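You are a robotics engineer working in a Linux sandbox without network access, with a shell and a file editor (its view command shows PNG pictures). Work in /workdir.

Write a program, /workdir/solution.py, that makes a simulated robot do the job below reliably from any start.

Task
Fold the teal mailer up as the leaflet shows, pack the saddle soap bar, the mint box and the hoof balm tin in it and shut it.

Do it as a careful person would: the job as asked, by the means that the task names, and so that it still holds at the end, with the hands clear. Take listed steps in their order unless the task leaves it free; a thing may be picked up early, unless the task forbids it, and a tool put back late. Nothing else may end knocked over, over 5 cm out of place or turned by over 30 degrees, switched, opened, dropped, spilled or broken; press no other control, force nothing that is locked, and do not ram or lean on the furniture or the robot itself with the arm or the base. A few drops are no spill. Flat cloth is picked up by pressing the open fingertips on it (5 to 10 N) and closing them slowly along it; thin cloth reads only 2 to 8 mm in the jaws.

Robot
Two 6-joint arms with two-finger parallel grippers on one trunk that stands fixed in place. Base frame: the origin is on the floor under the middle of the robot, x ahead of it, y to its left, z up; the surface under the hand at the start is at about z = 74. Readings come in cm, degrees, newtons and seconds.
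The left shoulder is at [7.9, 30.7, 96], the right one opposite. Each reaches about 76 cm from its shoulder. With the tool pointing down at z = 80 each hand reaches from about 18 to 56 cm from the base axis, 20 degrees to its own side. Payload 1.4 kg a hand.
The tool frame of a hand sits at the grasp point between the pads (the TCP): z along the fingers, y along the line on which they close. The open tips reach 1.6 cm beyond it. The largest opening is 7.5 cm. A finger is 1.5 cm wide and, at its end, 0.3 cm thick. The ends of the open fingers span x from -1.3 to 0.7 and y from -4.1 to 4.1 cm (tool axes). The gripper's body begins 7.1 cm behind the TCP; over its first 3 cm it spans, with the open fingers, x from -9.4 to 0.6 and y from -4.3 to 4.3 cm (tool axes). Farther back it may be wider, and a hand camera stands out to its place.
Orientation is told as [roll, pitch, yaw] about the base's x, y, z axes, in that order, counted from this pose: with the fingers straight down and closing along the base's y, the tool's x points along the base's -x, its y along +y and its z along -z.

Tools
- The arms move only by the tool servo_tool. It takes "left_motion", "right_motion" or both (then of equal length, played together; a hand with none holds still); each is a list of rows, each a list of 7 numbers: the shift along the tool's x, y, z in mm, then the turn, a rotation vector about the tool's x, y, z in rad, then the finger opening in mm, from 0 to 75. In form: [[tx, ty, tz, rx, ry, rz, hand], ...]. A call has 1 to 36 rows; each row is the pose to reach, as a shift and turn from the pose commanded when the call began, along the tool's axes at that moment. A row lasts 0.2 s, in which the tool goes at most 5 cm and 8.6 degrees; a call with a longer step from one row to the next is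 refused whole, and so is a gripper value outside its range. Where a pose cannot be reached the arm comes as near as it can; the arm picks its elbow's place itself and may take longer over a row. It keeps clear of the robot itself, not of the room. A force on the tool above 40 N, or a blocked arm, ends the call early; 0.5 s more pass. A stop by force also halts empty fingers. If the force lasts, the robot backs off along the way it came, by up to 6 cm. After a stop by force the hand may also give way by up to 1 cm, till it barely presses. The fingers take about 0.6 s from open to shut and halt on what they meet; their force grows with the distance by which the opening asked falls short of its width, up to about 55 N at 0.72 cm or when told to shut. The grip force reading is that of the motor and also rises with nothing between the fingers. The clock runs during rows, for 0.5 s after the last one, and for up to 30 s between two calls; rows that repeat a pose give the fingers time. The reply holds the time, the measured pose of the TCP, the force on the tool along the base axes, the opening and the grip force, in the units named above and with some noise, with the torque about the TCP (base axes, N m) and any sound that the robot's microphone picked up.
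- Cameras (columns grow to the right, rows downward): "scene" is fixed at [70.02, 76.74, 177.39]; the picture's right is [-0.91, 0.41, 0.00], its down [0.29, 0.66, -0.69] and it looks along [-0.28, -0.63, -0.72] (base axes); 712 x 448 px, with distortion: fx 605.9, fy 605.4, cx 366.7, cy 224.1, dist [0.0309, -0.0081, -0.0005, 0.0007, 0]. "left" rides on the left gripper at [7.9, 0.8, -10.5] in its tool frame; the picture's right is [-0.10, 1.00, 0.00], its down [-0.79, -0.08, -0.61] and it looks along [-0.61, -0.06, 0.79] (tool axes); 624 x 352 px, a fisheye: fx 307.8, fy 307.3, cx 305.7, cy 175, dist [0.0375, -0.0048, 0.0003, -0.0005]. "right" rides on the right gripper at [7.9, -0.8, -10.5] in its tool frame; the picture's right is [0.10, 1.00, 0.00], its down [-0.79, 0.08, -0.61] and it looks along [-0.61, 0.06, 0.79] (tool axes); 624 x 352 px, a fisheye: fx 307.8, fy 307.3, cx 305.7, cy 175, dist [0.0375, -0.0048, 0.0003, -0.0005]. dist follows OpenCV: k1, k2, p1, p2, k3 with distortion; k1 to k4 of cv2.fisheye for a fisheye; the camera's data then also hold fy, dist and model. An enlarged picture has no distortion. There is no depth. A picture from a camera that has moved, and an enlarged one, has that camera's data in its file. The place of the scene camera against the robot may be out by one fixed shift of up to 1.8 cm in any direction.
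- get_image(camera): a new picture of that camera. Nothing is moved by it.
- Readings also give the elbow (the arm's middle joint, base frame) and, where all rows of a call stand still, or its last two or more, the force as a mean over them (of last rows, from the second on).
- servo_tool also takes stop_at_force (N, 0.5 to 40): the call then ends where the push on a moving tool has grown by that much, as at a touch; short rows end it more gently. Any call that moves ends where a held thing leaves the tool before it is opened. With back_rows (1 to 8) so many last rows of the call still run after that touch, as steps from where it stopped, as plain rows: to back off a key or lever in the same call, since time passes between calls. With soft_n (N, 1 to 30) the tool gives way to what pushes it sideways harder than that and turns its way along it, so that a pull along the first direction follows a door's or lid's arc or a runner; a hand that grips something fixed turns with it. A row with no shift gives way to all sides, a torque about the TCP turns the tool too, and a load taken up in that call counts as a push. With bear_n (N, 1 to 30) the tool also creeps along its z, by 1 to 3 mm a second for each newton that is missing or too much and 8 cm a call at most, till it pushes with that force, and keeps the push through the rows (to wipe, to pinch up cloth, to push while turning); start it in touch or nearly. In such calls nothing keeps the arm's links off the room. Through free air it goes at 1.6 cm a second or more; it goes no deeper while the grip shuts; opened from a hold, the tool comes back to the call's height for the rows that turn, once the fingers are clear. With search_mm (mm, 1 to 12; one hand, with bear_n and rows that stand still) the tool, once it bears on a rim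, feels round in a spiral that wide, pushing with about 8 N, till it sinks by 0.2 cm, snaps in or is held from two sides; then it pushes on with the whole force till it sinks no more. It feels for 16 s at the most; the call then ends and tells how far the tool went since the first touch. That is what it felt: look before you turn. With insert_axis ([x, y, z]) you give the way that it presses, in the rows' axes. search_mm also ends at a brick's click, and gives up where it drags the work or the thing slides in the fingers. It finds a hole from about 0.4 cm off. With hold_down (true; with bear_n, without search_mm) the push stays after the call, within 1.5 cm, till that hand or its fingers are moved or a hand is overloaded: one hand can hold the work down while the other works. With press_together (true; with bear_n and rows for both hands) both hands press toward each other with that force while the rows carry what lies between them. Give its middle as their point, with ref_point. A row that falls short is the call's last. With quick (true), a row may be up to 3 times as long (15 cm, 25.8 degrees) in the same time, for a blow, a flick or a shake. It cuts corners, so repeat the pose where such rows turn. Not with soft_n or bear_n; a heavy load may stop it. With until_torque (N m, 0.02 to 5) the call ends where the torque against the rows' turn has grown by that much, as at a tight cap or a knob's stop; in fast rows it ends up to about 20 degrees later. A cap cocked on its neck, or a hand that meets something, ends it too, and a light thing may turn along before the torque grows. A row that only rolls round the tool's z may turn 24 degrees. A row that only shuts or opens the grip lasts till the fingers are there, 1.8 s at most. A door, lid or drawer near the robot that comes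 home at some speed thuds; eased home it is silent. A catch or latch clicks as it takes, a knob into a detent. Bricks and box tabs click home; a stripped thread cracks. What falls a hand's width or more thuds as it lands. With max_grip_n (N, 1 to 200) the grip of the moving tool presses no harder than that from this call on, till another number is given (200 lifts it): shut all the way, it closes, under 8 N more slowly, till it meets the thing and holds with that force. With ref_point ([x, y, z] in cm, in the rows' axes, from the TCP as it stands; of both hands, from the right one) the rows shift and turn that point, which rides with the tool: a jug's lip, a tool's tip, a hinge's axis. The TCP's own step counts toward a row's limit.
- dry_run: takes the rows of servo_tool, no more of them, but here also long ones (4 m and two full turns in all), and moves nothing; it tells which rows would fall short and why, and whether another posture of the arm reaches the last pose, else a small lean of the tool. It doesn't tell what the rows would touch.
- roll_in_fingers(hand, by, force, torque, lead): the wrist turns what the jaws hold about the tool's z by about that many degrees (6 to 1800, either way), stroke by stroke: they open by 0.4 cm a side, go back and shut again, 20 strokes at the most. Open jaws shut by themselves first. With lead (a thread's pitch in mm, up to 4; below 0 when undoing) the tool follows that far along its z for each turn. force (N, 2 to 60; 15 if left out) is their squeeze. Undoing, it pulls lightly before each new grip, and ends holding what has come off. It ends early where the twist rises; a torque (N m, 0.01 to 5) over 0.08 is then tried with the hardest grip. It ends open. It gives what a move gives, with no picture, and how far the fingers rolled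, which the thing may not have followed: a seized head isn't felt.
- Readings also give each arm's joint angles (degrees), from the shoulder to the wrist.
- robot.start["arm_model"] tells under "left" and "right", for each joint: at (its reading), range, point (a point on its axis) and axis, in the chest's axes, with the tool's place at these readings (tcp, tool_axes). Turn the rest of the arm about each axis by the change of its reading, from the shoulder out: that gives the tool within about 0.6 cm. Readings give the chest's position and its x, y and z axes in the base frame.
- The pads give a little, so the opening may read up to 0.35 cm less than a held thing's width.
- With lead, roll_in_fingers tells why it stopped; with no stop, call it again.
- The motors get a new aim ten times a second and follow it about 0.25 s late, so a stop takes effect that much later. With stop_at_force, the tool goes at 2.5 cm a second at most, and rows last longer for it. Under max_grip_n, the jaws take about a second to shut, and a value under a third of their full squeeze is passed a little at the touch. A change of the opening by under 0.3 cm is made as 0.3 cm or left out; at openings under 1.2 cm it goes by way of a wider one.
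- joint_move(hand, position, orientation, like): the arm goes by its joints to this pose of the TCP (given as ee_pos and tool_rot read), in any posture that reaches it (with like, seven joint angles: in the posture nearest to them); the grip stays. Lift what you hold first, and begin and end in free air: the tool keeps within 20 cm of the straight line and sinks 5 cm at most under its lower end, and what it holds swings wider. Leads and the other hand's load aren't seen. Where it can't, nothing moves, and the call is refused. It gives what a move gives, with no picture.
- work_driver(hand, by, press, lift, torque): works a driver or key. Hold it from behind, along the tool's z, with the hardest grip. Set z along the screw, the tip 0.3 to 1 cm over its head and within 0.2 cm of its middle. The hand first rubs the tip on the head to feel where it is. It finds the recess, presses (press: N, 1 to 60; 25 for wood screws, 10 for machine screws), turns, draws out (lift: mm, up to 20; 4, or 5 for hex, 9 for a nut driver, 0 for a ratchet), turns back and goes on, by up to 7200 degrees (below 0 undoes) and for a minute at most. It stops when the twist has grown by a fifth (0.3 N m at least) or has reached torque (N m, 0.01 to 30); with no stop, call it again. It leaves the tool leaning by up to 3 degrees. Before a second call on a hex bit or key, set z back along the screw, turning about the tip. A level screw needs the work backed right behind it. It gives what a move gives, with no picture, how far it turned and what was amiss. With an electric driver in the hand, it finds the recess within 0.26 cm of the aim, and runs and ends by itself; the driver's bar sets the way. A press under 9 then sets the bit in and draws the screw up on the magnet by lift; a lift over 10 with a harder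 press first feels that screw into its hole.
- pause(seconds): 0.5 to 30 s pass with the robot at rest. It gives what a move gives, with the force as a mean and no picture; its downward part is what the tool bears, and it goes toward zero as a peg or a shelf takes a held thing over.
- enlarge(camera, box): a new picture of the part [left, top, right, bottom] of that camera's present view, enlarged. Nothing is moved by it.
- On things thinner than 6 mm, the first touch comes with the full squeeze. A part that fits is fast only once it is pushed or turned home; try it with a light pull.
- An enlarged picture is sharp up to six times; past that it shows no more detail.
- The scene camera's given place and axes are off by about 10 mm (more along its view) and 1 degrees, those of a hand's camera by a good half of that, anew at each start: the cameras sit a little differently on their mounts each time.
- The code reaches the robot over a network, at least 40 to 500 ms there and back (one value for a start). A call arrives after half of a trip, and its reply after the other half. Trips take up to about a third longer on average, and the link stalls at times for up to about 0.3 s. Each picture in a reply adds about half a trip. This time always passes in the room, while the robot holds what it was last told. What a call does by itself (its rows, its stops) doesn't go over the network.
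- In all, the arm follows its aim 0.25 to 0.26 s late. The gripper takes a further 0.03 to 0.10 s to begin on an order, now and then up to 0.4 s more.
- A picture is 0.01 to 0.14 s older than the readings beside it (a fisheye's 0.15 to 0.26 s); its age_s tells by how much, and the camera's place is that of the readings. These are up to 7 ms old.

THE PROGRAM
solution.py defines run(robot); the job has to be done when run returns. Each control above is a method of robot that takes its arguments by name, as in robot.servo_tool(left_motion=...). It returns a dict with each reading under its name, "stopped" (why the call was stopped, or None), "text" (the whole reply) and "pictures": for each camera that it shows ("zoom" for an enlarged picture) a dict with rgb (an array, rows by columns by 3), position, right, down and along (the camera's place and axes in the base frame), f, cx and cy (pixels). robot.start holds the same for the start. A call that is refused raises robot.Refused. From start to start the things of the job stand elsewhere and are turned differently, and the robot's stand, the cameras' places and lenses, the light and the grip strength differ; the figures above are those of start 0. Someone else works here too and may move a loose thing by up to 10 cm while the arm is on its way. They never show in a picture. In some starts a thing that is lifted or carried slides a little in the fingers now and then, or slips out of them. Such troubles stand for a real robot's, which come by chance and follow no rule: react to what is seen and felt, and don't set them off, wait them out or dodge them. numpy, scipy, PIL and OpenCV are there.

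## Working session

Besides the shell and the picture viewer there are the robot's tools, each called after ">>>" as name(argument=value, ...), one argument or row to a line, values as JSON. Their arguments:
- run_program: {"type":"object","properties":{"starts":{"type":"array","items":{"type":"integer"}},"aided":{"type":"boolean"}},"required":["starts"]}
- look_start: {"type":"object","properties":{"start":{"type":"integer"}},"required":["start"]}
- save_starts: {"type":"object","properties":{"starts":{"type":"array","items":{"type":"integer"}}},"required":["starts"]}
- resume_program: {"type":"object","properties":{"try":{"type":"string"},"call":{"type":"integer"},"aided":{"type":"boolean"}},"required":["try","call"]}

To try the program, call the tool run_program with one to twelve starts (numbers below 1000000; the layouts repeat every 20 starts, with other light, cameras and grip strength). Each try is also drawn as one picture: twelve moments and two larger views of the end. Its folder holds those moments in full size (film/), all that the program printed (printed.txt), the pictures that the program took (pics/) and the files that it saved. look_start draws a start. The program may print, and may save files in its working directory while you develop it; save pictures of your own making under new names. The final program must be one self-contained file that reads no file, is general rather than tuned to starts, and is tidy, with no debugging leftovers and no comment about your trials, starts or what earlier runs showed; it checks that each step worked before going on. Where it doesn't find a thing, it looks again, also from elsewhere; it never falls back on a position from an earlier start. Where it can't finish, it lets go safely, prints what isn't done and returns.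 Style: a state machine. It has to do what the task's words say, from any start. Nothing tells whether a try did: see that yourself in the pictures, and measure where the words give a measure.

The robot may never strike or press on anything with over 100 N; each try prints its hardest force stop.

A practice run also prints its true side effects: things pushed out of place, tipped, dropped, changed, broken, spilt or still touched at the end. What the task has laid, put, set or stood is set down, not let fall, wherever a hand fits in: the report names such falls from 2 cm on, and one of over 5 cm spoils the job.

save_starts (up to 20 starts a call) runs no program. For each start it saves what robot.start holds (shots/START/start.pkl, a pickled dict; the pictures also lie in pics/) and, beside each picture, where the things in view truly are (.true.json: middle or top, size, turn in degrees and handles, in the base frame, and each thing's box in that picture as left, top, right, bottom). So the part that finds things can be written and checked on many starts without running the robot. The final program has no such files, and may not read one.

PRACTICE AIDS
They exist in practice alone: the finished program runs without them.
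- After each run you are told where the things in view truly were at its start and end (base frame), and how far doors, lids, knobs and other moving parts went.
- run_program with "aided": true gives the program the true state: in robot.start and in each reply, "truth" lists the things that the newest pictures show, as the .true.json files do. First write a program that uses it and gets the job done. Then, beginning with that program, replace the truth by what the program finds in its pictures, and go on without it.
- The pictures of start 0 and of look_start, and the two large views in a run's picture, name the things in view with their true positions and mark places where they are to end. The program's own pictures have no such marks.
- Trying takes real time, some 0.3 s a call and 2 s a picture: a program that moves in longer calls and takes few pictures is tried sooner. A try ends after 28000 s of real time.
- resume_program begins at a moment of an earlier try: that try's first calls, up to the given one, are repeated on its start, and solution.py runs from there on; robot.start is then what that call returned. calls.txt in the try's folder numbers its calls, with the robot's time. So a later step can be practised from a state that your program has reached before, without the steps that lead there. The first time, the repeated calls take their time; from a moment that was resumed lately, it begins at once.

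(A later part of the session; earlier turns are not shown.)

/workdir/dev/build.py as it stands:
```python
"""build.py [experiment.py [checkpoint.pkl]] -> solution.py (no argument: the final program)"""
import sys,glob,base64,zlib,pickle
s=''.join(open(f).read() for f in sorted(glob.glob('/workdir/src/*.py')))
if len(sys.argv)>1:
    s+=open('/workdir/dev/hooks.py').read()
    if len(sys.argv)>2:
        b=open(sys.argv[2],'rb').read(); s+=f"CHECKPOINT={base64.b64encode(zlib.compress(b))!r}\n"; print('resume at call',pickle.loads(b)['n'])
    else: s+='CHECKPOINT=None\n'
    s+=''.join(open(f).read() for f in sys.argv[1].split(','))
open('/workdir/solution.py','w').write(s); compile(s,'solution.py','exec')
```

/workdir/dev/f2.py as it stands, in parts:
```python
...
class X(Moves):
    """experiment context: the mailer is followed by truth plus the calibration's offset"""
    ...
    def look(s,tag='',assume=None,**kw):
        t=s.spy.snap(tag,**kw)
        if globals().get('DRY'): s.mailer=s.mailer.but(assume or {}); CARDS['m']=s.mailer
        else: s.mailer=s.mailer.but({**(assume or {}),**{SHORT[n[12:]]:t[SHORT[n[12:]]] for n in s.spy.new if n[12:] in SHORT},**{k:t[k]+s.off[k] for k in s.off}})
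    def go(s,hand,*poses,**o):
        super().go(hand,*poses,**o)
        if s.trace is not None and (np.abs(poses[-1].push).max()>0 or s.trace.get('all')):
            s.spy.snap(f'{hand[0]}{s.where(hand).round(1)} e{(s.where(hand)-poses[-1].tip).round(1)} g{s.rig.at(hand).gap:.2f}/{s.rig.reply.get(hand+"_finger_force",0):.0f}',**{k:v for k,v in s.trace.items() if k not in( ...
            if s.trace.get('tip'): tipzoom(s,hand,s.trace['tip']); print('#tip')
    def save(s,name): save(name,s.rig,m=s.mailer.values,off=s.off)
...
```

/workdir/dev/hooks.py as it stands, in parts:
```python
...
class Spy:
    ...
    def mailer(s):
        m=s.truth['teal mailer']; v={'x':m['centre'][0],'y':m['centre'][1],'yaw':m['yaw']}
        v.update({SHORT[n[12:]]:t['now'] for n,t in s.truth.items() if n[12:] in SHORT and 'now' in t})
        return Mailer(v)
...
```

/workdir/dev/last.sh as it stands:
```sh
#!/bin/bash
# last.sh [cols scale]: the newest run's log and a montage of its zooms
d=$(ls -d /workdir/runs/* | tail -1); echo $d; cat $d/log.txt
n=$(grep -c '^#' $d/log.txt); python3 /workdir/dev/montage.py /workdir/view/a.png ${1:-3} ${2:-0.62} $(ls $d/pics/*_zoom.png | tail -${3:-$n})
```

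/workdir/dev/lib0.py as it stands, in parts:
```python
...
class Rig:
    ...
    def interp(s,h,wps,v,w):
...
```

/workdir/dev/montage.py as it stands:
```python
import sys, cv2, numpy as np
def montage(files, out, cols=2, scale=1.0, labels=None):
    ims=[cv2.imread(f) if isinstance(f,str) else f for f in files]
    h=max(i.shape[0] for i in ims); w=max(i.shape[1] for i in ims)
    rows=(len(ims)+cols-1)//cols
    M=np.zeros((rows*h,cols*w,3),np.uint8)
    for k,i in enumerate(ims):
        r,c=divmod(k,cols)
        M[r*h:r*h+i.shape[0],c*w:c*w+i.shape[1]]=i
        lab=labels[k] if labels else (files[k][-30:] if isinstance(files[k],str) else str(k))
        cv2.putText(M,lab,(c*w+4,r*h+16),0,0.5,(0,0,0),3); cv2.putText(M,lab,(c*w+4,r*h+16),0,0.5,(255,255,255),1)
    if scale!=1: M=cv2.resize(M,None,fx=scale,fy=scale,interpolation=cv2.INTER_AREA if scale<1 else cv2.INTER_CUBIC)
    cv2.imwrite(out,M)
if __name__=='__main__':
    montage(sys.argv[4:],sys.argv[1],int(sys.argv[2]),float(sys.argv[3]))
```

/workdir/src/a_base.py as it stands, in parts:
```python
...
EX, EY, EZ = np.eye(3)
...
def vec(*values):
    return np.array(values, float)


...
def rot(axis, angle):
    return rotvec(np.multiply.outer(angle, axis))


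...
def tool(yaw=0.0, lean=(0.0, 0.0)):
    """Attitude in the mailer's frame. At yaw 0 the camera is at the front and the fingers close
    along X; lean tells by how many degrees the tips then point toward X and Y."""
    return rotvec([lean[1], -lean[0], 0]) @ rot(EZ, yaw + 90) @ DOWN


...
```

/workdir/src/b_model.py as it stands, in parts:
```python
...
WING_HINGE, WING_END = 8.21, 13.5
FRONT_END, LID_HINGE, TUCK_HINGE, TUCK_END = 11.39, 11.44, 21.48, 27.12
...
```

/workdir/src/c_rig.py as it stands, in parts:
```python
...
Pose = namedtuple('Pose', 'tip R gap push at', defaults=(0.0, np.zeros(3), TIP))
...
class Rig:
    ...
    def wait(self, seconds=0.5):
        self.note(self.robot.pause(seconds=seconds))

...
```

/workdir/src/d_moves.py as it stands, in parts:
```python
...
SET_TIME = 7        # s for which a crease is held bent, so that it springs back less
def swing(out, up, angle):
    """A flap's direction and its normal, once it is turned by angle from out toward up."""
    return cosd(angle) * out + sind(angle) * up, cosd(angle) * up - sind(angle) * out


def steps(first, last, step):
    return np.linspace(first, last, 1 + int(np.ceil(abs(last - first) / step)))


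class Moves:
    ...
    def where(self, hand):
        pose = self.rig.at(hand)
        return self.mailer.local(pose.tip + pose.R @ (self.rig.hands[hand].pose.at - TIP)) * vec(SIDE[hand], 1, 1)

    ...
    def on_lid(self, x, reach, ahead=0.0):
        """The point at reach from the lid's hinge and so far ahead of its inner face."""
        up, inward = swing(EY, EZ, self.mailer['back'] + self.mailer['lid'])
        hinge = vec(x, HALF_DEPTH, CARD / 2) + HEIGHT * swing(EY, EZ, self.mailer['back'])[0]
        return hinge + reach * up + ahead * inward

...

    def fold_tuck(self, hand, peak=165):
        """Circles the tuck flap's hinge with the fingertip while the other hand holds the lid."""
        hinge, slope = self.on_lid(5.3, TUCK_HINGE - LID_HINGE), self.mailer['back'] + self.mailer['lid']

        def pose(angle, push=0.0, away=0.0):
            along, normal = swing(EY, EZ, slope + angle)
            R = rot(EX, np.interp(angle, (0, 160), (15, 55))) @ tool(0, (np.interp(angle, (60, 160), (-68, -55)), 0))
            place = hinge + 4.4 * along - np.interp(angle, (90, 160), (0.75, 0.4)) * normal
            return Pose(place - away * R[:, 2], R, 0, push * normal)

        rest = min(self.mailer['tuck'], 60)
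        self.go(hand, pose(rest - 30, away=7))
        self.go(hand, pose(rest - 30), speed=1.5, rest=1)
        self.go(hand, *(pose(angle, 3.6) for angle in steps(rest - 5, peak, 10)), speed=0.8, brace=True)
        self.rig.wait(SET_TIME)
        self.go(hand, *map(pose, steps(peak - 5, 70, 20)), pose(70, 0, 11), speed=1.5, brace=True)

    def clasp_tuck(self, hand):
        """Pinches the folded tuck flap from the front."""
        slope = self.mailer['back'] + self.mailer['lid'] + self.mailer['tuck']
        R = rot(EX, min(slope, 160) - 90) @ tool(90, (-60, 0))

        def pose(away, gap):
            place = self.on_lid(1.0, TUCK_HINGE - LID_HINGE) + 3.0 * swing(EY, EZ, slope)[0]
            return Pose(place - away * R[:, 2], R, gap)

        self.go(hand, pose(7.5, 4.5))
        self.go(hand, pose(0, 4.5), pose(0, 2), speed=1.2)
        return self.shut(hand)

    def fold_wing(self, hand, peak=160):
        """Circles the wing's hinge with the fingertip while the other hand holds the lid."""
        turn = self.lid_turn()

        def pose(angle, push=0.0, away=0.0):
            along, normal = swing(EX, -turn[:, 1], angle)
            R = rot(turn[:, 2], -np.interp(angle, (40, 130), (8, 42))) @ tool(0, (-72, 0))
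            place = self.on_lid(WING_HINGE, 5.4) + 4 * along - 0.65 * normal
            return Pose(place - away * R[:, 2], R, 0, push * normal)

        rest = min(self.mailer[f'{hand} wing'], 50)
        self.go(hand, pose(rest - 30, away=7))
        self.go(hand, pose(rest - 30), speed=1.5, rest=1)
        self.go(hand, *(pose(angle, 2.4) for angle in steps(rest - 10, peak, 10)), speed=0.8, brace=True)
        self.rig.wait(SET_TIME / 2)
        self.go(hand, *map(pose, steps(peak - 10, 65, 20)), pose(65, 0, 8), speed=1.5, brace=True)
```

```bash
cd /workdir
cat dev/hooks.py; cat runs/066_start7/log.txt; cat runs/067_start7/log.txt; cat dev/dry.py; cat dev/body.py
```

```text
# ================================================================ development hooks
import sys, pickle, base64, time, traceback, zlib
np.set_printoptions(precision=2, suppress=True, linewidth=170)
SHORT={'front wall':'front','back wall':'back','lid':'lid','tuck flap':'tuck'}
for _h in HANDS:
    SHORT.update({f'{_h} front ear':f'{_h} front ear',f'{_h} back ear':f'{_h} back ear',f'{_h} lid wing':f'{_h} wing',f'{_h} outer wall':f'{_h} outer',f'{_h} wall top':f'{_h} top',f'{_h} inner wall':f'{_h} inner'})
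def abbr(n): return ''.join(w[0] for w in n.split()) if ' ' in n else n
class Spy:
    """Counts calls and keeps the newest truth."""
    def __init__(s,robot,n=0):
        s.robot=robot; s.n=n; s.start=robot.start; s.Refused=robot.Refused; s.truth={}; s.take(robot.start); s.time=robot.start.get('time',0); s.scene=robot.start['pictures'].get('scene')
    def take(s,r):
        s.new={t['name']:t for t in r.get('truth',[]) or []}; s.truth.update(s.new); s.time=r.get('time',getattr(s,'__dict__').get('time',0))
    def __getattr__(s,name):
        def call(**kw):
            r=getattr(s.robot,name)(**kw); s.n+=1
            if r.get('pictures'): s.take(r)
            s.time=r.get('time',s.time)
            extra=[l for l in r['text'].splitlines() if any(w in l.lower() for w in ('sound','click','heard','thud','short','could not','left the'))]
            if r.get('stopped') or extra: print('   !',s.n,r.get('stopped'),[e[:200] for e in extra])
            return r
        return call
    def mailer(s):
        m=s.truth['teal mailer']; v={'x':m['centre'][0],'y':m['centre'][1],'yaw':m['yaw']}
        v.update({SHORT[n[12:]]:t['now'] for n,t in s.truth.items() if n[12:] in SHORT and 'now' in t})
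        return Mailer(v)
    def snap(s,tag='',at=(0,3,4),half=17):
        c=s.scene; d=s.mailer().world(at)-c['position']; z=d@c['along']; u=c['cx']+c['f']*(d@c['right'])/z; v=c['cy']+c['f']*(d@c['down'])/z; r=half*c['f']/z
        s.enlarge(camera='scene',box=[int(b) for b in (max(0,u-r*1.5),max(0,v-r),min(712,u+r*1.5),min(448,v+r))])
        m=s.mailer(); seen={SHORT.get(n[12:]) for n in s.new}
        print(f"#{s.n} t{s.time:.0f} {tag} M({m['x']},{m['y']},{m['yaw']:.0f}) tilt{s.truth['teal mailer'].get('tilt')}",' '.join(f"{abbr(k)}{'=' if k in seen else '~'}{m[k]:.0f}" for k in NAMES[1:] if abs(m[k])>0.6),'?',','.join(abbr(k) for k in ('front','back','lid','tuck') if k not in seen))
        return m
def save(name,rig,**more):
    spy=rig.robot; rig.robot=None; reply=rig.reply; rig.reply={k:v for k,v in reply.items() if k!='pictures'}
    scene={k:v for k,v in spy.scene.items() if k!='rgb'}
    open(f'ck_{name}.pkl','wb').write(pickle.dumps(dict(n=spy.n,hands={h:a.__dict__|{'pose':tuple(a.pose),'aim':tuple(a.aim)[:2]} for h,a in rig.hands.items()},reply=rig.reply,sounds=rig.sounds,scene=scene,truth=spy.truth,more=more)))
    rig.robot=spy; rig.reply=reply; print('saved',name,'call',spy.n)
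def restore(robot):
    d=pickle.loads(zlib.decompress(base64.b64decode(CHECKPOINT))); rig=Rig.__new__(Rig); rig.robot=Spy(robot,d['n']); rig.robot.scene=d['scene']; rig.robot.truth=d['truth']
    rig.reply=d['reply']; rig.sounds=d['sounds']; rig.hands={}
    for h,a in d['hands'].items():
        rig.hands[h]=Hand.__new__(Hand); rig.hands[h].__dict__.update(a); rig.hands[h].pose=Pose(*a['pose']); rig.hands[h].aim=Pose(*a['aim'],a['pose'][2]); rig.adrift=False
    return rig,d['more']
def report(rig,m,hand,tag=''):
    p=rig.at(hand); w=rig.hands[hand].pose
    print(f"  {tag} {hand[0]} tip={m.local(p.tip)} e={(p.tip-w.tip)@m.R} dR={(logrot(p.R@w.R.T)@m.R).round(0)} g={p.gap}")
def keep_view(rig,hand,tag):
    v=rig.view(hand); m=rig.robot.mailer()
    pickle.dump(dict(hand=hand,picture=dict(rgb=v.rgb,f=v.focal[0],fy=v.focal[1],cx=v.centre[0],cy=v.centre[1],dist=v.lens[:-1][::-1]),q=v.q,lead=v.lead,pose=(v.eye,v.axes),truth=m.values),open(f'view_{rig.robot.n:03d}_{tag}.pkl','wb'))
    return v
def logged(body):
    def run(robot):
        out=sys.stdout; sys.stdout=open('log.txt','w',buffering=1)
        try: body(robot)
        except Exception: print(traceback.format_exc()[-900:])
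        finally: sys.stdout=out
    return run
#196 t444  M(38.9,-0.9,-94) tilt0 front=90 back~89 lid~-41 lfe~90 lbe=90 lo=90 lt=77 li=102 rfe~90 rbe=89 rw=12 ro=90 rt=81 ri=98 ? back,lid,tuck
   ! 199 None ['heard: click']
#201 t455 pressed M(38.9,-0.9,-94) tilt0 front=90 back=89 lid=-41 lfe~90 lbe=89 lo=90 lt=95 li=84 rfe~90 rbe~89 rw=12 ro~90 rt=81 ri~98 ? 
saved pressed call 201
0.21
#213 t486 held M(39.1,-1.1,-94) tilt0 front~90 back~89 lid=-11 tuck=-1 lfe~90 lbe~89 lo=90 lt=95 li=84 rfe~90 rbe=90 rw=4 ro=90 rt=81 ri=98 ? front,back
saved lid_held call 213
#218 t499 l[ 6.   8.2 15.7] e[0.7 3.1 2.8] g0.00/39 M(38.1,-1.0,-93) tilt0 front~90 back=91 lid=-12 tuck=31 lfe~90 lbe=90 lo~90 lt=95 li~84 rfe~90 rbe=90 rw=4 ro=90 rt=81 ri=98 ? front
#221 t512 tuck M(38.4,-0.8,-93) tilt1 front=90 back=91 lid=-12 tuck=31 lfe~90 lbe~90 lo~90 lt=95 li~84 rfe~90 rbe=90 rw=4 ro=90 rt=81 ri=98 ? 
#225 t521 l[ 5.4  4.7 12. ] e[ 0.7  0.4 -0.2] g0.00/39 M(39.3,-1.5,-94) tilt0 front~90 back~91 lid=-10 tuck=31 lfe~90 lbe=90 lw=135 lo=90 lt=95 li=85 rfe~90 rbe=90 rw=4 ro~90 rt=81 ri=98 ? front,back
#228 t530 wing M(39.3,-1.5,-94) tilt0 front~90 back=91 lid=-10 tuck=31 lfe~90 lbe~90 lw=78 lo=90 lt=95 li~85 rfe~90 rbe=90 rw=4 ro=90 rt=81 ri=98 ? front
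0.21
#232 t541 tuck held M(39.4,-1.5,-94) tilt0 front=90 back=91 lid=-10 tuck=30 lfe~90 lbe~90 lw=78 lo~90 lt=95 li~85 rfe~90 rbe=90 rw=4 ro=90 rt=81 ri=98 ? 
#234 t545 swap M(39.5,-1.5,-94) tilt0 front~90 back=91 lid=-10 tuck=30 lfe~90 lbe=90 lw=78 lo~90 lt=95 li~85 rfe~90 rbe=90 rw=10 ro=90 rt=81 ri=98 ? front
saved swap call 234
#239 t557 r[ 5.   4.5 12.3] e[0.4 0.4 0.2] g0.00/37 M(39.8,-1.2,-93) tilt1 front=90 back=91 lid=-12 tuck=33 lfe~90 lbe~90 lw=78 lo~90 lt=95 li~85 rfe~90 rbe=90 rw=145 ro=90 rt=81 ri=98 ? 
#242 t566 wing M(40.0,-1.3,-93) tilt1 front~90 back=91 lid=-11 tuck=32 lfe~90 lbe=90 lw=78 lo~90 lt=95 li~85 rfe~90 rbe=90 rw=84 ro=90 rt=81 ri=98 ? front
#244 t569 free M(40.0,-1.3,-93) tilt0 front~90 back~91 lid=-15 tuck=31 lfe~90 lbe=90 lw=78 lo=90 lt=95 li~85 rfe~90 rbe=90 rw=84 ro=90 rt=81 ri=98 ? front,back
saved flaps call 244
#214 t486  M(39.1,-1.1,-94) tilt0 front~90 back~89 lid=-11 tuck=-1 lfe~90 lbe~89 lo=90 lt=95 li=84 rfe~90 rbe=90 rw=4 ro=90 rt=81 ri=98 ? front,back
#219 t500 l[ 5.9  8.2 15.8] e[0.6 3.3 3.3] g0.00/39 M(37.9,-1.5,-93) tilt1 front~90 back=91 lid=-14 tuck=33 lfe~90 lbe=90 lo~90 lt=95 li~84 rfe~90 rbe=90 rw=3 ro=90 rt=81 ri=98 ? front
#222 t512 tuck M(38.3,-1.1,-92) tilt2 front=90 back=91 lid=-13 tuck=33 lfe~90 lbe~90 lo~90 lt=95 li~84 rfe~90 rbe=90 rw=4 ro=90 rt=81 ri=98 ? 
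#226 t522 l[ 5.2  5.2 12.5] e[0.6 0.9 0.3] g0.00/39 M(38.6,-1.2,-93) tilt1 front~90 back~91 lid=-12 tuck=33 lfe~90 lbe=90 lw=10 lo=90 lt=95 li=85 rfe~90 rbe=90 rw=3 ro~90 rt=81 ri=98 ? front,back
#229 t530 wing M(38.7,-1.2,-93) tilt1 front~90 back=91 lid=-12 tuck=33 lfe~90 lbe~90 lw=17 lo=90 lt=95 li~85 rfe~90 rbe=90 rw=4 ro=90 rt=81 ri=98 ? front
0.21
#233 t542 tuck held M(39.1,-1.3,-93) tilt1 front=90 back=91 lid=-12 tuck=31 lfe~90 lbe~90 lw=17 lo~90 lt=95 li~85 rfe~90 rbe=90 rw=3 ro=90 rt=81 ri=98 ? 
#235 t545 swap M(39.3,-1.1,-93) tilt1 front~90 back=91 lid=-12 tuck=32 lfe~90 lbe=90 lw=17 lo~90 lt=95 li~85 rfe~90 rbe=90 rw=10 ro=90 rt=81 ri=98 ? front
saved swap call 235
#240 t557 r[ 5.1  5.  12.3] e[0.4 0.8 0.2] g0.00/37 M(39.0,-2.1,-94) tilt2 front=90 back=91 lid=-12 tuck=31 lfe~90 lbe~90 lw=17 lo~90 lt=95 li~85 rfe~90 rbe=90 rw=-5 ro=90 rt=81 ri=98 ? 
#243 t566 wing M(39.2,-1.8,-94) tilt2 front~90 back=91 lid=-12 tuck=31 lfe~90 lbe=90 lw=17 lo~90 lt=95 li~85 rfe~90 rbe=90 rw=5 ro=90 rt=81 ri=98 ? front
#245 t569 free M(39.1,-1.8,-93) tilt0 front~90 back~91 lid=-15 tuck=32 lfe~90 lbe=90 lw=17 lo=90 lt=95 li~85 rfe~90 rbe=90 rw=5 ro=90 rt=81 ri=98 ? front,back
saved flaps call 245
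"""Runs solution.py on an ideal robot and reports reach margins and clearances."""
import sys,os,pickle,numpy as np
from scipy.spatial import cKDTree
os.makedirs('/tmp/dry',exist_ok=True); os.chdir('/tmp/dry')
G={'__name__':'sol'}; exec(compile(open('/workdir/solution.py').read(),'solution.py','exec'),G); globals().update({k:v for k,v in G.items() if not k.startswith('__')})
exec(open('/workdir/dev/body.py').read())
def card_cloud(m,names):
    g=np.stack([*np.meshgrid(np.arange(-23,23,.4),np.arange(-12,28,.4))],-1).reshape(-1,2); n=panel_at(g); k=np.isin(n,[NAMES.index(a) for a in names]); g=np.c_[g[k],np.full(k.sum(),CARD/2)]
    return m.place(n[k],g),n[k]
class Fake:
    class Refused(Exception): pass
    def __init__(s,start,state=None):
        s.start=start; s.t=0; s.n=state['n'] if state else 0; s.m=None; s.all=False
        s.aim={h:(state['hands'][h]['aim'] if state else forward(SIDE[h],read_joints(start,h))[:2]) for h in HANDS}; s.gap={h:(state['hands'][h]['pose'][2] if state else 7.5) for h in HANDS}
    def reply(s):
        r={'time':s.t,'stopped':None,'text':'','pictures':{}}
        for h in HANDS:
            q=inverse(SIDE[h],*s.aim[h])[0]; r[h+'_joint angles']=np.insert(q,2,0); r[h+'_finger_gap']=s.gap[h]
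        return r
    def servo_tool(s,**k):
        s.n+=1; a0=dict(s.aim); rows={h:k[h+'_motion'] for h in HANDS if h+'_motion' in k}; n=len(next(iter(rows.values()))); s.t+=n*.2+.7
        for i in range(n):
            for h in rows:
                r=np.array(rows[h][i]); s.aim[h]=(a0[h][0]+a0[h][1]@r[:3]/10,a0[h][1]@rotvec(np.degrees(r[3:6]))); s.gap[h]=r[6]/10
        return s.reply()
    def pause(s,seconds): s.n+=1; s.t+=seconds; return s.reply()
    def enlarge(s,**k): s.n+=1; return s.reply()
play0=Rig.play; CARDS={'m':None,'names':os.environ.get('CARDS','').split(',') if os.environ.get('CARDS') else []}; G['CARDS']=CARDS
def play(rig,steps,**o):
    W={}; n=len(next(iter(steps.values())))
    def low(k,v,i,what):
        if k not in W or v<W[k][0]: W[k]=(v,i,what)
    card=card_cloud(CARDS['m'],CARDS['names']) if CARDS['m'] is not None and CARDS['names'] else None
    tree=card and cKDTree(card[0])
    import copy; twin={h:copy.copy(a) for h,a in rig.hands.items()}
    for i in range(n):
        C={}; A={h:cloud(a.side,inverse(a.side,*(a.aim_at(steps[h][i]) if h in steps else a.aim)[:2])[0],a.pose.gap) for h,a in twin.items()}
        for h,a in rig.hands.items():
            p=steps[h][i] if h in steps else a.pose; q,mg=a.joints(p); C[h]=c=cloud(a.side,q,p.gap)
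            if h not in steps: continue
            low('reach',mg,i,f'{h[0]} {q.round(0)}')
            k=c[:,4]>0; z=c[k,2]-c[k,3]-TABLE; low('table',z.min(),i,h[0]+PART[int(c[k,4][z.argmin()])])
            for e in (c,A[h]):
                k=e[:,4]<6; d=np.minimum(np.linalg.norm(np.maximum(np.abs(e[k,:3]-vec(0,0,80))-vec(17.3,43,5),0),axis=1),np.hypot(np.maximum(np.hypot(e[k,0]-6,np.abs(e[k,1])-30)-6.5,0),np.maximum(e[k,2]-98,0)))-e[k,3]*np.where(e[k,4]==4,1.28,1); low('platform',d.min(),i,h[0]+PART[int(e[k,4][d.argmin()])])
            if card:
                k=c[:,4]>0; d,j=tree.query(c[k,:3]); d=d-c[k,3]-CARD/2; low('card',d.min(),i,f'{h[0]}{PART[int(c[k,4][d.argmin()])]}/{NAMES[card[1][j[d.argmin()]]]}')
        for key,a,b in (('hands',C['left'],C['right']),('aims',A['left'],A['right']),('aims',C['left'],A['right']),('aims',A['left'],C['right'])):
            d=np.linalg.norm(a[:,None,:3]-b[None,:,:3],axis=-1)-a[:,None,3]-b[None,:,3]; u,v=np.unravel_index(d.argmin(),d.shape); low(key,d.min(),i,PART[int(a[u,4])]+'/'+PART[int(b[v,4])])
    lim={'reach':8,'table':.25,'platform':1.5,'hands':2.5,'aims':float(os.environ.get('AIMS',2.5)),'card':.4}
    bad=[f'{k} {v:.1f}@{i}/{n} {w}' for k,(v,i,w) in W.items() if v<lim[k]]
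    if bad:
        f=sys._getframe(1)
        while f.f_code.co_name in ('move','go','play'): f=f.f_back
        print(f'{f.f_code.co_name}:{f.f_lineno}','; '.join(bad),file=sys.stderr)
    return play0(rig,steps,**o)
Rig.play=play
if __name__=='__main__':
    import zlib,base64
    st=pickle.load(open('/workdir/shots/7/start.pkl','rb')); ck=G.get('CHECKPOINT'); state=ck and pickle.loads(zlib.decompress(base64.b64decode(ck)))
    G['DRY']=True; G["Moves"].where=lambda s,h:s.mailer.local(s.rig.hands[h].pose.tip+s.rig.hands[h].pose.R@(s.rig.hands[h].pose.at-TIP))*vec(SIDE[h],1,1); G["keep_view"]=lambda *a:None
    f=Fake(st,state); G['run'](f); log=open('log.txt').read()
    print('time',round(f.t)); print(log[-700:] if 'Error' in log else log.splitlines()[-2] if 'Setback' in log else 'ok')
# collision cloud of an arm: x,y,z,radius,part
PART=['tip','finger','body','motor','camera','wrist','arm']
_HC={}
def hand_cloud(gap,side,fine=False):
    key=(round(gap,1),side,fine)
    if key in _HC: return _HC[key]
    P=[]; s1,s2=(.4,.5) if fine else (.9,1.3)
    for d in np.linspace(0,8.7,1+int(8.7/s1)):
        xf=np.interp(d,[0,2,4,6,7.5,8.7],[-.8,-1.6,-2.8,-5.3,-8.5,-9.4])
        for x in np.linspace(xf,.6,2+int((.6-xf)/s2)):
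            for s in (-1,1):
                for t in (0,.3+.22*d): P.append((x,s*min(gap/2+t,max(4.3,gap/2+.3+.22*min(d,6))),1.6-d,0,0 if d<(1.5 if fine else 3) else 1))
    for d in np.linspace(8.7,11.7,1+int(3/s2)):
        for x in np.linspace(-9.4,.6,1+int(10/s2)):
            for y in np.linspace(-4.3,4.3,1+int(8.6/s2)):
                if d<8.8 or x in(-9.4,.6) or abs(y)==4.3: P.append((x,y,1.6-d,0,2))
    for d in (14,15.5,17,18.2): P.append((-4.4,0,1.6-d,3.1,3))
    for t in np.linspace(0,1,10 if fine else 6): P.append((-1.5+9.4*t,-.8*side*t,-13.5+3*t,.6+1.2*(t==1),4))
    _HC[key]=np.array(P); return _HC[key]
def cloud(side,q,gap,fine=False):
    c=forward(side,q); H=hand_cloud(gap,side,fine); P=[np.c_[c.tcp+H[:,:3]@c.R.T,H[:,3:]]]; _,sh,el,kn,wr,_=c.origins; out=-side*c.axes[4]; ax=c.axes[3]
    P.append([(*wr,3.5,5),(*(wr+3*out),3.6,5),(*(wr+5.8*out),3.7,5),(*((wr+kn)/2+2.5*out),2.5,5),(*(wr+kn)/2,3,5),(*(kn+1.2*ax),3.5,5),(*(kn-1.2*ax),3.5,5)])
    P.append([(*(el+(kn-el)*t),3.8,6) for t in np.linspace(.1,.9,8)])
    return np.concatenate(P)
```

```bash
cd /workdir; cat > dev/g37.py <<'E'
@logged
def run(robot):
    x=X(robot); tr=dict(at=(-4,5,15),half=9); x.look(); hand='left'
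    x.go('left',Pose(vec(20,2,20),tool(30,(-55,0)),0))
    hinge, slope = x.on_lid(5.3, TUCK_HINGE - LID_HINGE), x.mailer['back'] + x.mailer['lid']; print(hinge,slope)
    def pose(angle, push=0.0, away=0.0):
        along, normal = swing(EY, EZ, slope + angle)
        R = rot(EX, np.interp(angle, (0, 160), (15, 55))) @ tool(0, (np.interp(angle, (60, 160), (-68, -55)), 0))
        place = hinge + 4.4 * along - np.interp(angle, (90, 160), (0.75, 0.4)) * normal
        return Pose(place - away * R[:, 2], R, 0, push * normal)
    x.go(hand, pose(-30, away=7)); x.go(hand, pose(-30), speed=1.5, rest=1)
    x.trace=tr
    for a in (0,20,40,60,80,100,120,140):
        x.go(hand,pose(a-10,3.6),pose(a,3.6),speed=.8,rest=2); print('   R',x.where('right'))
E
python3 dev/build.py dev/f2.py,dev/g37.py runs/066_start7/ck_lid_held.pkl
```

```text
resume at call 213
```

>>> resume_program(
  try="066_start7",
  call=213,
  aided=true,
)

```text
start 7: the program ran to its end; ended at 512 s after 20 calls; force stops 0; side effects: prize box lid is still touched; prize box right dust is still touched; prize box flap is still touched; picture: runs/068_start7/film.png
truly, at the start (base frame, cm): teal mailer middle [38.3, -1.0, 74.1], turned -90.0 degrees; saddle soap bar middle [64.7, 21.2, 74.9], turned -48.0 degrees; teal mailer inside top [38.7, -1.0, 74.3], turned -90.0 degrees; mint box middle [52.5, 30.1, 74.8], turned 78.0 degrees; hoof balm tin middle [36.5, -51.7, 74.9], turned 162.0 degrees; teal mailer right front ear middle [30.0, -12.2, 74.1], turned to -0.0 degrees (shut 90.0, open 0.0); teal mailer right outer wall middle [38.2, -13.5, 74.1], turned to -0.0 degrees (shut 90.0, open 0.0); teal mailer right wall top middle [38.2, -17.0, 74.1], turned to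 -0.0 degrees (shut 90.0, open 0.0); teal mailer left front ear middle [30.2, 10.3, 74.1], turned to -0.0 degrees (shut 90.0, open 0.0); teal mailer front wall middle [30.0, -1.0, 74.1], turned to 0.0 degrees (shut 90.0, open 0.0); teal mailer right inner wall middle [38.2, -20.4, 74.1], turned to -0.0 degrees (shut 90.0, open 0.0); teal mailer left outer wall middle [38.3, 11.5, 74.1], turned to -0.0 degrees (shut 90.0, open 0.0); teal mailer left wall top middle [38.3, 15.0, 74.1], turned to -0.0 degrees (shut 90.0, open 0.0); teal mailer left inner wall middle [38.4, 18.4, 74.1], turned to -0.0 degrees (shut 90.0, open 0.0); teal mailer right back ear middle [46.4, -12.3, 74.1], turned to 0.0 degrees (shut 90.0, open 0.0); teal mailer left back ear middle [46.5, 10.2, 74.1], turned to 0.0 degrees (shut 90.0, open 0.0)
truly, at the end (base frame, cm): teal mailer middle [38.2, -0.9, 74.2], turned -92.0 degrees; saddle soap bar middle [64.7, 21.2, 74.9], turned -48.0 degrees; teal mailer inside top [38.6, -0.9, 74.4], turned -92.0 degrees; mint box middle [52.5, 30.1, 74.8], turned 78.0 degrees; hoof balm tin middle [36.5, -51.7, 74.9], turned 162.0 degrees; teal mailer right lid wing middle [43.6, -11.6, 85.4], turned to 4.0 degrees (shut 90.0, open 0.0); teal mailer tuck flap middle [42.8, -1.1, 91.7], turned to 68.5 degrees (shut 90.0, open 0.0); teal mailer left lid wing middle [44.7, 9.4, 85.3], turned to 0.3 degrees (shut 90.0, open 0.0); teal mailer lid middle [44.2, -1.1, 85.4], turned to -10.4 degrees (shut 90.0, open 0.0); teal mailer right wall top middle [37.8, -9.9, 80.6], turned to 80.9 degrees (shut 90.0, open 0.0); teal mailer right back ear middle [40.7, -10.0, 77.2], turned to 89.5 degrees (shut 90.0, open 0.0); teal mailer right inner wall middle [37.8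, -9.5, 77.6], turned to 98.3 degrees (shut 90.0, open 0.0); teal mailer right outer wall middle [37.8, -10.2, 77.4], turned to 89.6 degrees (shut 90.0, open 0.0); teal mailer back wall middle [43.3, -1.1, 77.3], turned to 90.6 degrees (shut 90.0, open 0.0); teal mailer right front ear middle [34.9, -9.7, 77.2], turned to 89.5 degrees (shut 90.0, open 0.0); teal mailer left wall top middle [38.6, 8.1, 80.5], turned to 94.8 degrees (shut 90.0, open 0.0)
truly, parts that move: teal mailer right front ear turns from 90 (shut) to 0 (open) degrees: -0 at the start, -0 to 89.5 on the way, 89.5 at the end; teal mailer right outer wall turns from 90 (shut) to 0 (open) degrees: -0 at the start, -0 to 89.6 on the way, 89.6 at the end; teal mailer right wall top turns from 90 (shut) to 0 (open) degrees: -0 at the start, -0 to 80.9 on the way, 80.9 at the end; teal mailer left front ear turns from 90 (shut) to 0 (open) degrees: -0 at the start, -0 to -0 on the way, -0 at the end; teal mailer front wall turns from 90 (shut) to 0 (open) degrees: 0 at the start, 0 to 90.3 on the way, 90.3 at the end; teal mailer right inner wall turns from 90 (shut) to 0 (open) degrees: -0 at the start, -0 to 98.3 on the way, 98.3 at the end; teal mailer left outer wall turns from 90 (shut) to 0 (open) degrees: -0 at the start, -0 to 89.6 on the way, 89.6 at the end; teal mailer left wall top turns from 90 (shut) to 0 (open) degrees: -0 at the start, -0 to 94.8 on the way, 94.8 at the end
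```

```bash
cd /workdir; dev/last.sh 3 0.62
```

```text
/workdir/runs/068_start7
#214 t486  M(39.1,-1.1,-94) tilt0 front~90 back~89 lid=-11 tuck=-1 lfe~90 lbe~89 lo=90 lt=95 li=84 rfe~90 rbe=90 rw=4 ro=90 rt=81 ri=98 ? front,back
[ 5.3   7.26 16.27] 78.3
#219 t496 l[ 5.   8.3 20.4] e[-0.3 -0.6 -0.1] g0.00/40 M(39.1,-1.1,-94) tilt0 front=90 back=91 lid=-11 tuck=2 lfe~90 lbe~89 lo~90 lt~95 li~84 rfe=90 rbe=90 rw=4 ro=90 rt=81 ri=98 ? 
   R [ 6.44  6.02 11.6 ]
#221 t498 l[ 5.1  6.8 20.6] e[-0.2 -0.6 -0.1] g0.00/39 M(38.6,-0.9,-92) tilt1 front=90 back=91 lid=-11 tuck=10 lfe~90 lbe~89 lo~90 lt~95 li~84 rfe=90 rbe=90 rw=5 ro=90 rt=81 ri=98 ? 
   R [ 6.24  5.66 11.56]
#223 t500 l[ 5.3  5.7 20.5] e[ 0.  -0.1  0. ] g0.00/40 M(38.2,-0.8,-91) tilt0 front~90 back=91 lid=-10 tuck=19 lfe~90 lbe~89 lo~90 lt=95 li~84 rfe=90 rbe=90 rw=5 ro=90 rt=81 ri=98 ? front
   R [ 6.09  5.42 11.51]
#225 t502 l[ 5.3  4.4 20.1] e[ 0.  -0.1  0.3] g0.00/39 M(38.2,-0.8,-91) tilt0 front~90 back=91 lid=-10 tuck=35 lfe~90 lbe~89 lo~90 lt=95 li~84 rfe=90 rbe=90 rw=5 ro=90 rt=81 ri=98 ? front
   R [ 6.09  5.42 11.51]
#227 t504 l[ 5.5  4.1 19.4] e[0.2 0.6 0.8] g0.00/40 M(38.2,-0.9,-92) tilt0 front~90 back=91 lid=-10 tuck=45 lfe~90 lbe~89 lo~90 lt=95 li~84 rfe=90 rbe=90 rw=4 ro=90 rt=81 ri=98 ? front
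   R [ 6.01  5.43 11.56]
#229 t506 l[ 5.6  4.  18.8] e[0.3 1.1 1.7] g0.00/40 M(38.2,-0.9,-92) tilt0 front~90 back=91 lid=-10 tuck=53 lfe~90 lbe~89 lo~90 lt=95 li~84 rfe=90 rbe=90 rw=4 ro=90 rt=81 ri=98 ? front
   R [ 6.07  5.47 11.56]
#231 t509 l[ 5.4  4.5 18.1] e[0.1 1.6 2.6] g0.00/40 M(38.2,-0.9,-92) tilt1 front~90 back=91 lid=-10 tuck=62 lfe~90 lbe~89 lo~90 lt=95 li~84 rfe=90 rbe=90 rw=4 ro=90 rt=81 ri=98 ? front
   R [ 6.13  5.48 11.5 ]
#233 t511 l[ 5.5  6.1 17. ] e[0.2 2.6 3. ] g0.00/39 M(38.2,-0.9,-92) tilt1 front~90 back=91 lid=-10 tuck=68 lfe~90 lbe~89 lo~90 lt=95 li~84 rfe=90 rbe=90 rw=4 ro=90 rt=81 ri=98 ? front
   R [ 6.11  5.48 11.54]
```

View /workdir/view/a.png

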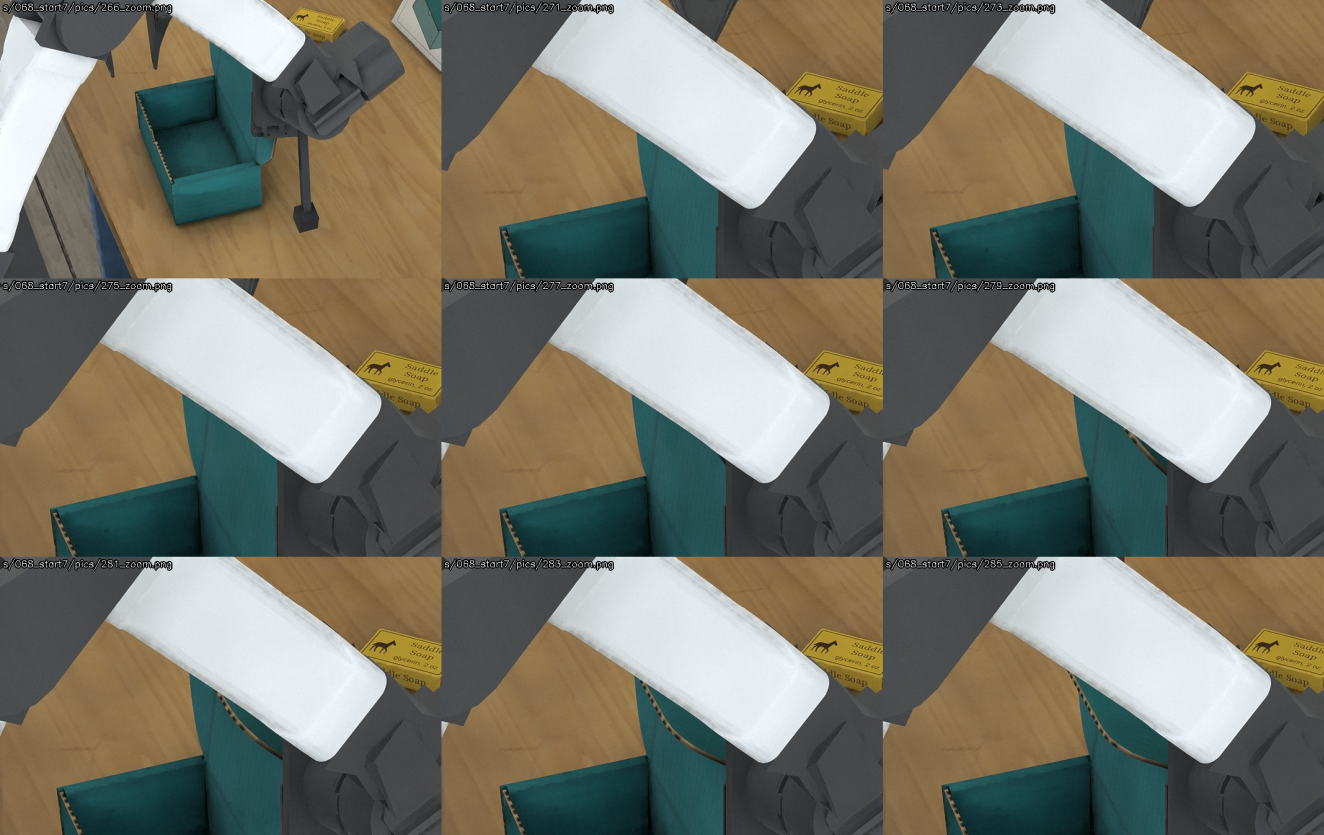

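```bash
cd /workdir
python3 - <<'E'
s=open('src/d_moves.py').read()
a=s.index("    def fold_tuck("); b=s.index("    def clasp_tuck(")
s=s[:a]+'''    def circle(self, hand, pose, hinge, axis, angle, peak, force, **options):
        """Leads a flap round its hinge along pose(angle, push). Each step starts from where the flap is felt
        to be, and the push grows where it lags. Gives the angle that it reached."""
        for _ in range(12):
            goal = min(angle + 30, peak + 4)
            self.go(hand, pose((angle + goal) / 2, force), pose(goal, force), speed=1.2, turn=6, rest=1, **options)
            wanted, found = (np.cross(axis, place - hinge) for place in (pose(goal).tip, self.where(hand)))
            lag = np.degrees(np.arctan2(np.cross(found, wanted) @ axis, found @ wanted))
            angle, force = goal - lag, np.clip(force + 0.13 * lag, 1, 13)
            if angle > peak - 5:
                break
        return angle

    def fold_tuck(self, hand, peak=160):
        """Circles the tuck flap's hinge with the fingertip while the other hand holds the lid."""
        hinge, slope = self.on_lid(5.0, TUCK_HINGE - LID_HINGE), self.mailer['back'] + self.mailer['lid']

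        def pose(angle, push=0.0, away=0.0):
            along, normal = swing(EY, EZ, slope + angle)
            R = rot(EX, np.interp(angle, (0, 160), (15, 55))) @ tool(0, (np.interp(angle, (60, 160), (-68, -55)), 0))
            place = hinge + 4.2 * along - np.interp(angle, (90, 160), (0.9, 0.4)) * normal
            return Pose(place - away * R[:, 2], R, 0, push * normal)

        rest = min(self.mailer['tuck'], 60)
        self.go(hand, pose(rest - 30, away=7))
        self.go(hand, pose(rest - 30), speed=1.5, rest=1)
        self.circle(hand, pose, hinge, EX, rest - 5, peak, 5.5, brace=True)
        self.rig.wait(SET_TIME)
        self.go(hand, *map(pose, steps(peak - 5, 70, 20)), pose(70, 0, 11), speed=1.5, brace=True)

'''+s[b:]
s=s.replace('''        self.go(hand, *(pose(angle, 2.4) for angle in steps(rest - 10, peak, 10)), speed=0.8, brace=True)
        self.rig.wait(SET_TIME / 2)
        self.go(hand, *map(pose, steps(peak - 10, 65, 20)), pose(65, 0, 8), speed=1.5, brace=True)''','''        self.circle(hand, pose, self.on_lid(WING_HINGE, 5.4), -turn[:, 2], rest - 5, peak, 2.2)
        self.rig.wait(SET_TIME / 2)
        self.go(hand, *map(pose, steps(peak - 10, 65, 20)), pose(65, 0, 8), speed=1.5)''')
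open('src/d_moves.py','w').write(s)
E
cat > dev/g38.py <<'E'
@logged
def run(robot):
    x=X(robot); tr=dict(at=(0,5,10),half=15); x.look()
    x.go('left',Pose(vec(20,2,20),tool(30,(-55,0)),0))
    x.trace=tr; x.fold_tuck('left'); x.look('tuck',{'tuck':97},**tr)
    x.fold_wing('left'); x.look('wing',{'left wing':93},**tr); x.trace=None; x.save('left_flaps')
E
python3 dev/build.py dev/f2.py,dev/g38.py runs/066_start7/ck_lid_held.pkl; CARDS='lid,right wing,back' python3 dev/dry.py
```

```text
resume at call 213
time 47
okcircle:916 card 0.1@0/5 rfinger/right wing
circle:916 card 0.1@0/3 rfinger/right wing
circle:916 card 0.1@0/3 rfinger/right wing
circle:916 card 0.1@0/4 rfinger/right wing
circle:916 card 0.1@0/5 rfinger/right wing
circle:916 card 0.1@0/3 rfinger/right wing
fold_tuck:939 card 0.1@0/16 rfinger/right wing
```

>>> resume_program(
  try="066_start7",
  call=213,
  aided=true,
)

```text
start 7: the program ran to its end; ended at 543 s after 34 calls; force stops 0; side effects: prize box lid is still touched; prize box right dust is still touched; picture: runs/069_start7/film.png
truly, at the start (base frame, cm): teal mailer middle [38.3, -1.0, 74.1], turned -90.0 degrees; saddle soap bar middle [64.7, 21.2, 74.9], turned -48.0 degrees; teal mailer inside top [38.7, -1.0, 74.3], turned -90.0 degrees; mint box middle [52.5, 30.1, 74.8], turned 78.0 degrees; hoof balm tin middle [36.5, -51.7, 74.9], turned 162.0 degrees; teal mailer right front ear middle [30.0, -12.2, 74.1], turned to -0.0 degrees (shut 90.0, open 0.0); teal mailer right outer wall middle [38.2, -13.5, 74.1], turned to -0.0 degrees (shut 90.0, open 0.0); teal mailer right wall top middle [38.2, -17.0, 74.1], turned to -0.0 degrees (shut 90.0, open 0.0); teal mailer left front ear middle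 [30.2, 10.3, 74.1], turned to -0.0 degrees (shut 90.0, open 0.0); teal mailer front wall middle [30.0, -1.0, 74.1], turned to 0.0 degrees (shut 90.0, open 0.0); teal mailer right inner wall middle [38.2, -20.4, 74.1], turned to -0.0 degrees (shut 90.0, open 0.0); teal mailer left outer wall middle [38.3, 11.5, 74.1], turned to -0.0 degrees (shut 90.0, open 0.0); teal mailer left wall top middle [38.3, 15.0, 74.1], turned to -0.0 degrees (shut 90.0, open 0.0); teal mailer left inner wall middle [38.4, 18.4, 74.1], turned to -0.0 degrees (shut 90.0, open 0.0); teal mailer right back ear middle [46.4, -12.3, 74.1], turned to 0.0 degrees (shut 90.0, open 0.0); teal mailer left back ear middle [46.5, 10.2, 74.1], turned to 0.0 degrees (shut 90.0, open 0.0)
truly, at the end (base frame, cm): teal mailer middle [35.5, -3.7, 80.0], turned -89.0 degrees; saddle soap bar middle [64.7, 21.2, 74.9], turned -48.0 degrees; teal mailer inside top [35.9, -3.7, 79.8], turned -89.0 degrees; mint box middle [52.5, 30.1, 74.8], turned 78.0 degrees; hoof balm tin middle [36.5, -51.7, 74.9], turned 162.0 degrees; teal mailer right lid wing middle [44.6, -12.1, 88.3], turned to 3.8 degrees (shut 90.0, open 0.0); teal mailer right wall top middle [40.0, -11.1, 86.7], turned to 81.1 degrees (shut 90.0, open 0.0); teal mailer lid middle [44.5, -1.9, 85.6], turned to 33.6 degrees (shut 90.0, open 0.0); teal mailer right inner wall middle [38.0, -11.3, 84.5], turned to 98.2 degrees (shut 90.0, open 0.0); teal mailer right back ear middle [39.9, -12.2, 82.5], turned to 89.5 degrees (shut 90.0, open 0.0); teal mailer right outer wall middle [37.9, -12.0, 84.6], turned to 89.6 degrees (shut 90.0, open 0.0); teal mailer right front ear middle [35.6, -11.3, 86.3], turned to 89.5 degrees (shut 90.0, open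 0.0); teal mailer tuck flap middle [44.5, 0.0, 92.9], turned to 29.3 degrees (shut 90.0, open 0.0); teal mailer back wall middle [41.4, -3.9, 78.7], turned to 89.5 degrees (shut 90.0, open 0.0); teal mailer left wall top middle [39.6, 6.3, 82.0], turned to 94.5 degrees (shut 90.0, open 0.0); teal mailer front wall middle [33.9, -2.2, 85.6], turned to 90.5 degrees (shut 90.0, open 0.0)
truly, parts that move: teal mailer right front ear turns from 90 (shut) to 0 (open) degrees: -0 at the start, -0 to 89.5 on the way, 89.5 at the end; teal mailer right outer wall turns from 90 (shut) to 0 (open) degrees: -0 at the start, -0 to 89.6 on the way, 89.6 at the end; teal mailer right wall top turns from 90 (shut) to 0 (open) degrees: -0 at the start, -0 to 81.1 on the way, 81.1 at the end; teal mailer left front ear turns from 90 (shut) to 0 (open) degrees: -0 at the start, -0 to -0 on the way, -0 at the end; teal mailer front wall turns from 90 (shut) to 0 (open) degrees: 0 at the start, 0 to 90.7 on the way, 90.5 at the end; teal mailer right inner wall turns from 90 (shut) to 0 (open) degrees: -0 at the start, -0 to 98.3 on the way, 98.2 at the end; teal mailer left outer wall turns from 90 (shut) to 0 (open) degrees: -0 at the start, -0 to 89.6 on the way, 89.6 at the end; teal mailer left wall top turns from 90 (shut) to 0 (open) degrees: -0 at the start, -0 to 94.8 on the way, 94.5 at the end
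```

```bash
cd /workdir; dev/last.sh 4 0.52 8 | sed -E 's/ (lfe|lbe|rfe|rbe|lo|ro|lt|rt|li|ri)[=~][0-9]+//g'
```

```text
/workdir/runs/069_start7
#214 t486  M(39.1,-1.1,-94) tilt0 front~90 back~89 lid=-11 tuck=-1 rw=4 ? front,back
#219 t496 l[ 5.   6.7 19.8] e[-0.  -0.5 -0.7] g0.00/39 M(39.3,-0.8,-91) tilt4 front~90 back=91 lid=-12 tuck=14 rw=6 ? front
#221 t498 l[ 5.4  5.3 19.6] e[ 0.4  0.7 -0. ] g0.00/39 M(38.6,-0.6,-90) tilt3 front~90 back=91 lid=-12 tuck=30 rw=6 ? front
#223 t500 l[ 5.9  4.7 18.3] e[ 0.9  1.2 -0.1] g0.00/39 M(38.0,-1.3,-90) tilt1 front~90 back=91 lid=-11 tuck=44 rw=5 ? front
#225 t502 l[ 6.   4.8 17.9] e[1.  1.8 1.2] g0.00/39 M(37.9,-1.3,-91) tilt2 front~90 back=91 lid=-11 tuck=55 rw=4 ? front
#227 t504 l[ 6.2  5.1 17.6] e[1.2 2.1 1.2] g0.00/40 M(37.8,-1.4,-92) tilt3 front~90 back=91 lid=-13 tuck=58 rw=4 ? front
#229 t507 l[ 7.5  3.9 13.1] e[ 2.5  0.9 -3.3] g0.00/40 M(35.7,-4.1,-82) tilt14 front~90 back=91 lid=-16 tuck=29 lw=1 rw=4 ? front
#232 t520 tuck M(35.6,-4.0,-83) tilt14 front=90 back=91 lid=-12 tuck=29 lw=1 rw=4 ? 
#236 t526 l[11.8  4.  12. ] e[-0.2 -1.   0. ] g0.00/39 M(35.4,-3.8,-89) tilt45 front~90 back~91 lid=32 tuck~29 rw=4 ? front,back,tuck
#238 t528 l[10.1  2.1 12.4] e[-0.1 -0.6  0. ] g0.00/39 M(35.5,-3.8,-89) tilt46 front~90 back~91 lid=32 tuck~29 rw=4 ? front,back,tuck
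#240 t530 l[ 7.7  2.2 12.8] e[-0.2 -0.   0.3] g0.00/39 M(35.5,-3.8,-89) tilt46 front=90 back~91 lid=32 tuck~29 rw=4 ? back,tuck
#242 t532 l[ 5.6  3.3 12.8] e[-0.1  0.4  0.4] g0.00/39 M(35.5,-3.8,-89) tilt46 front=91 back~91 lid=33 tuck~29 rw=4 ? back,tuck
#244 t534 l[ 4.6  4.8 12.5] e[0.  0.4 0.4] g0.00/39 M(35.5,-3.7,-89) tilt46 front=91 back~91 lid=33 tuck=29 rw=4 ? back
#247 t542 wing M(35.5,-3.7,-89) tilt46 front=90 back=90 lid=34 tuck=29 rw=4 ? 
saved left_flaps call 247
```

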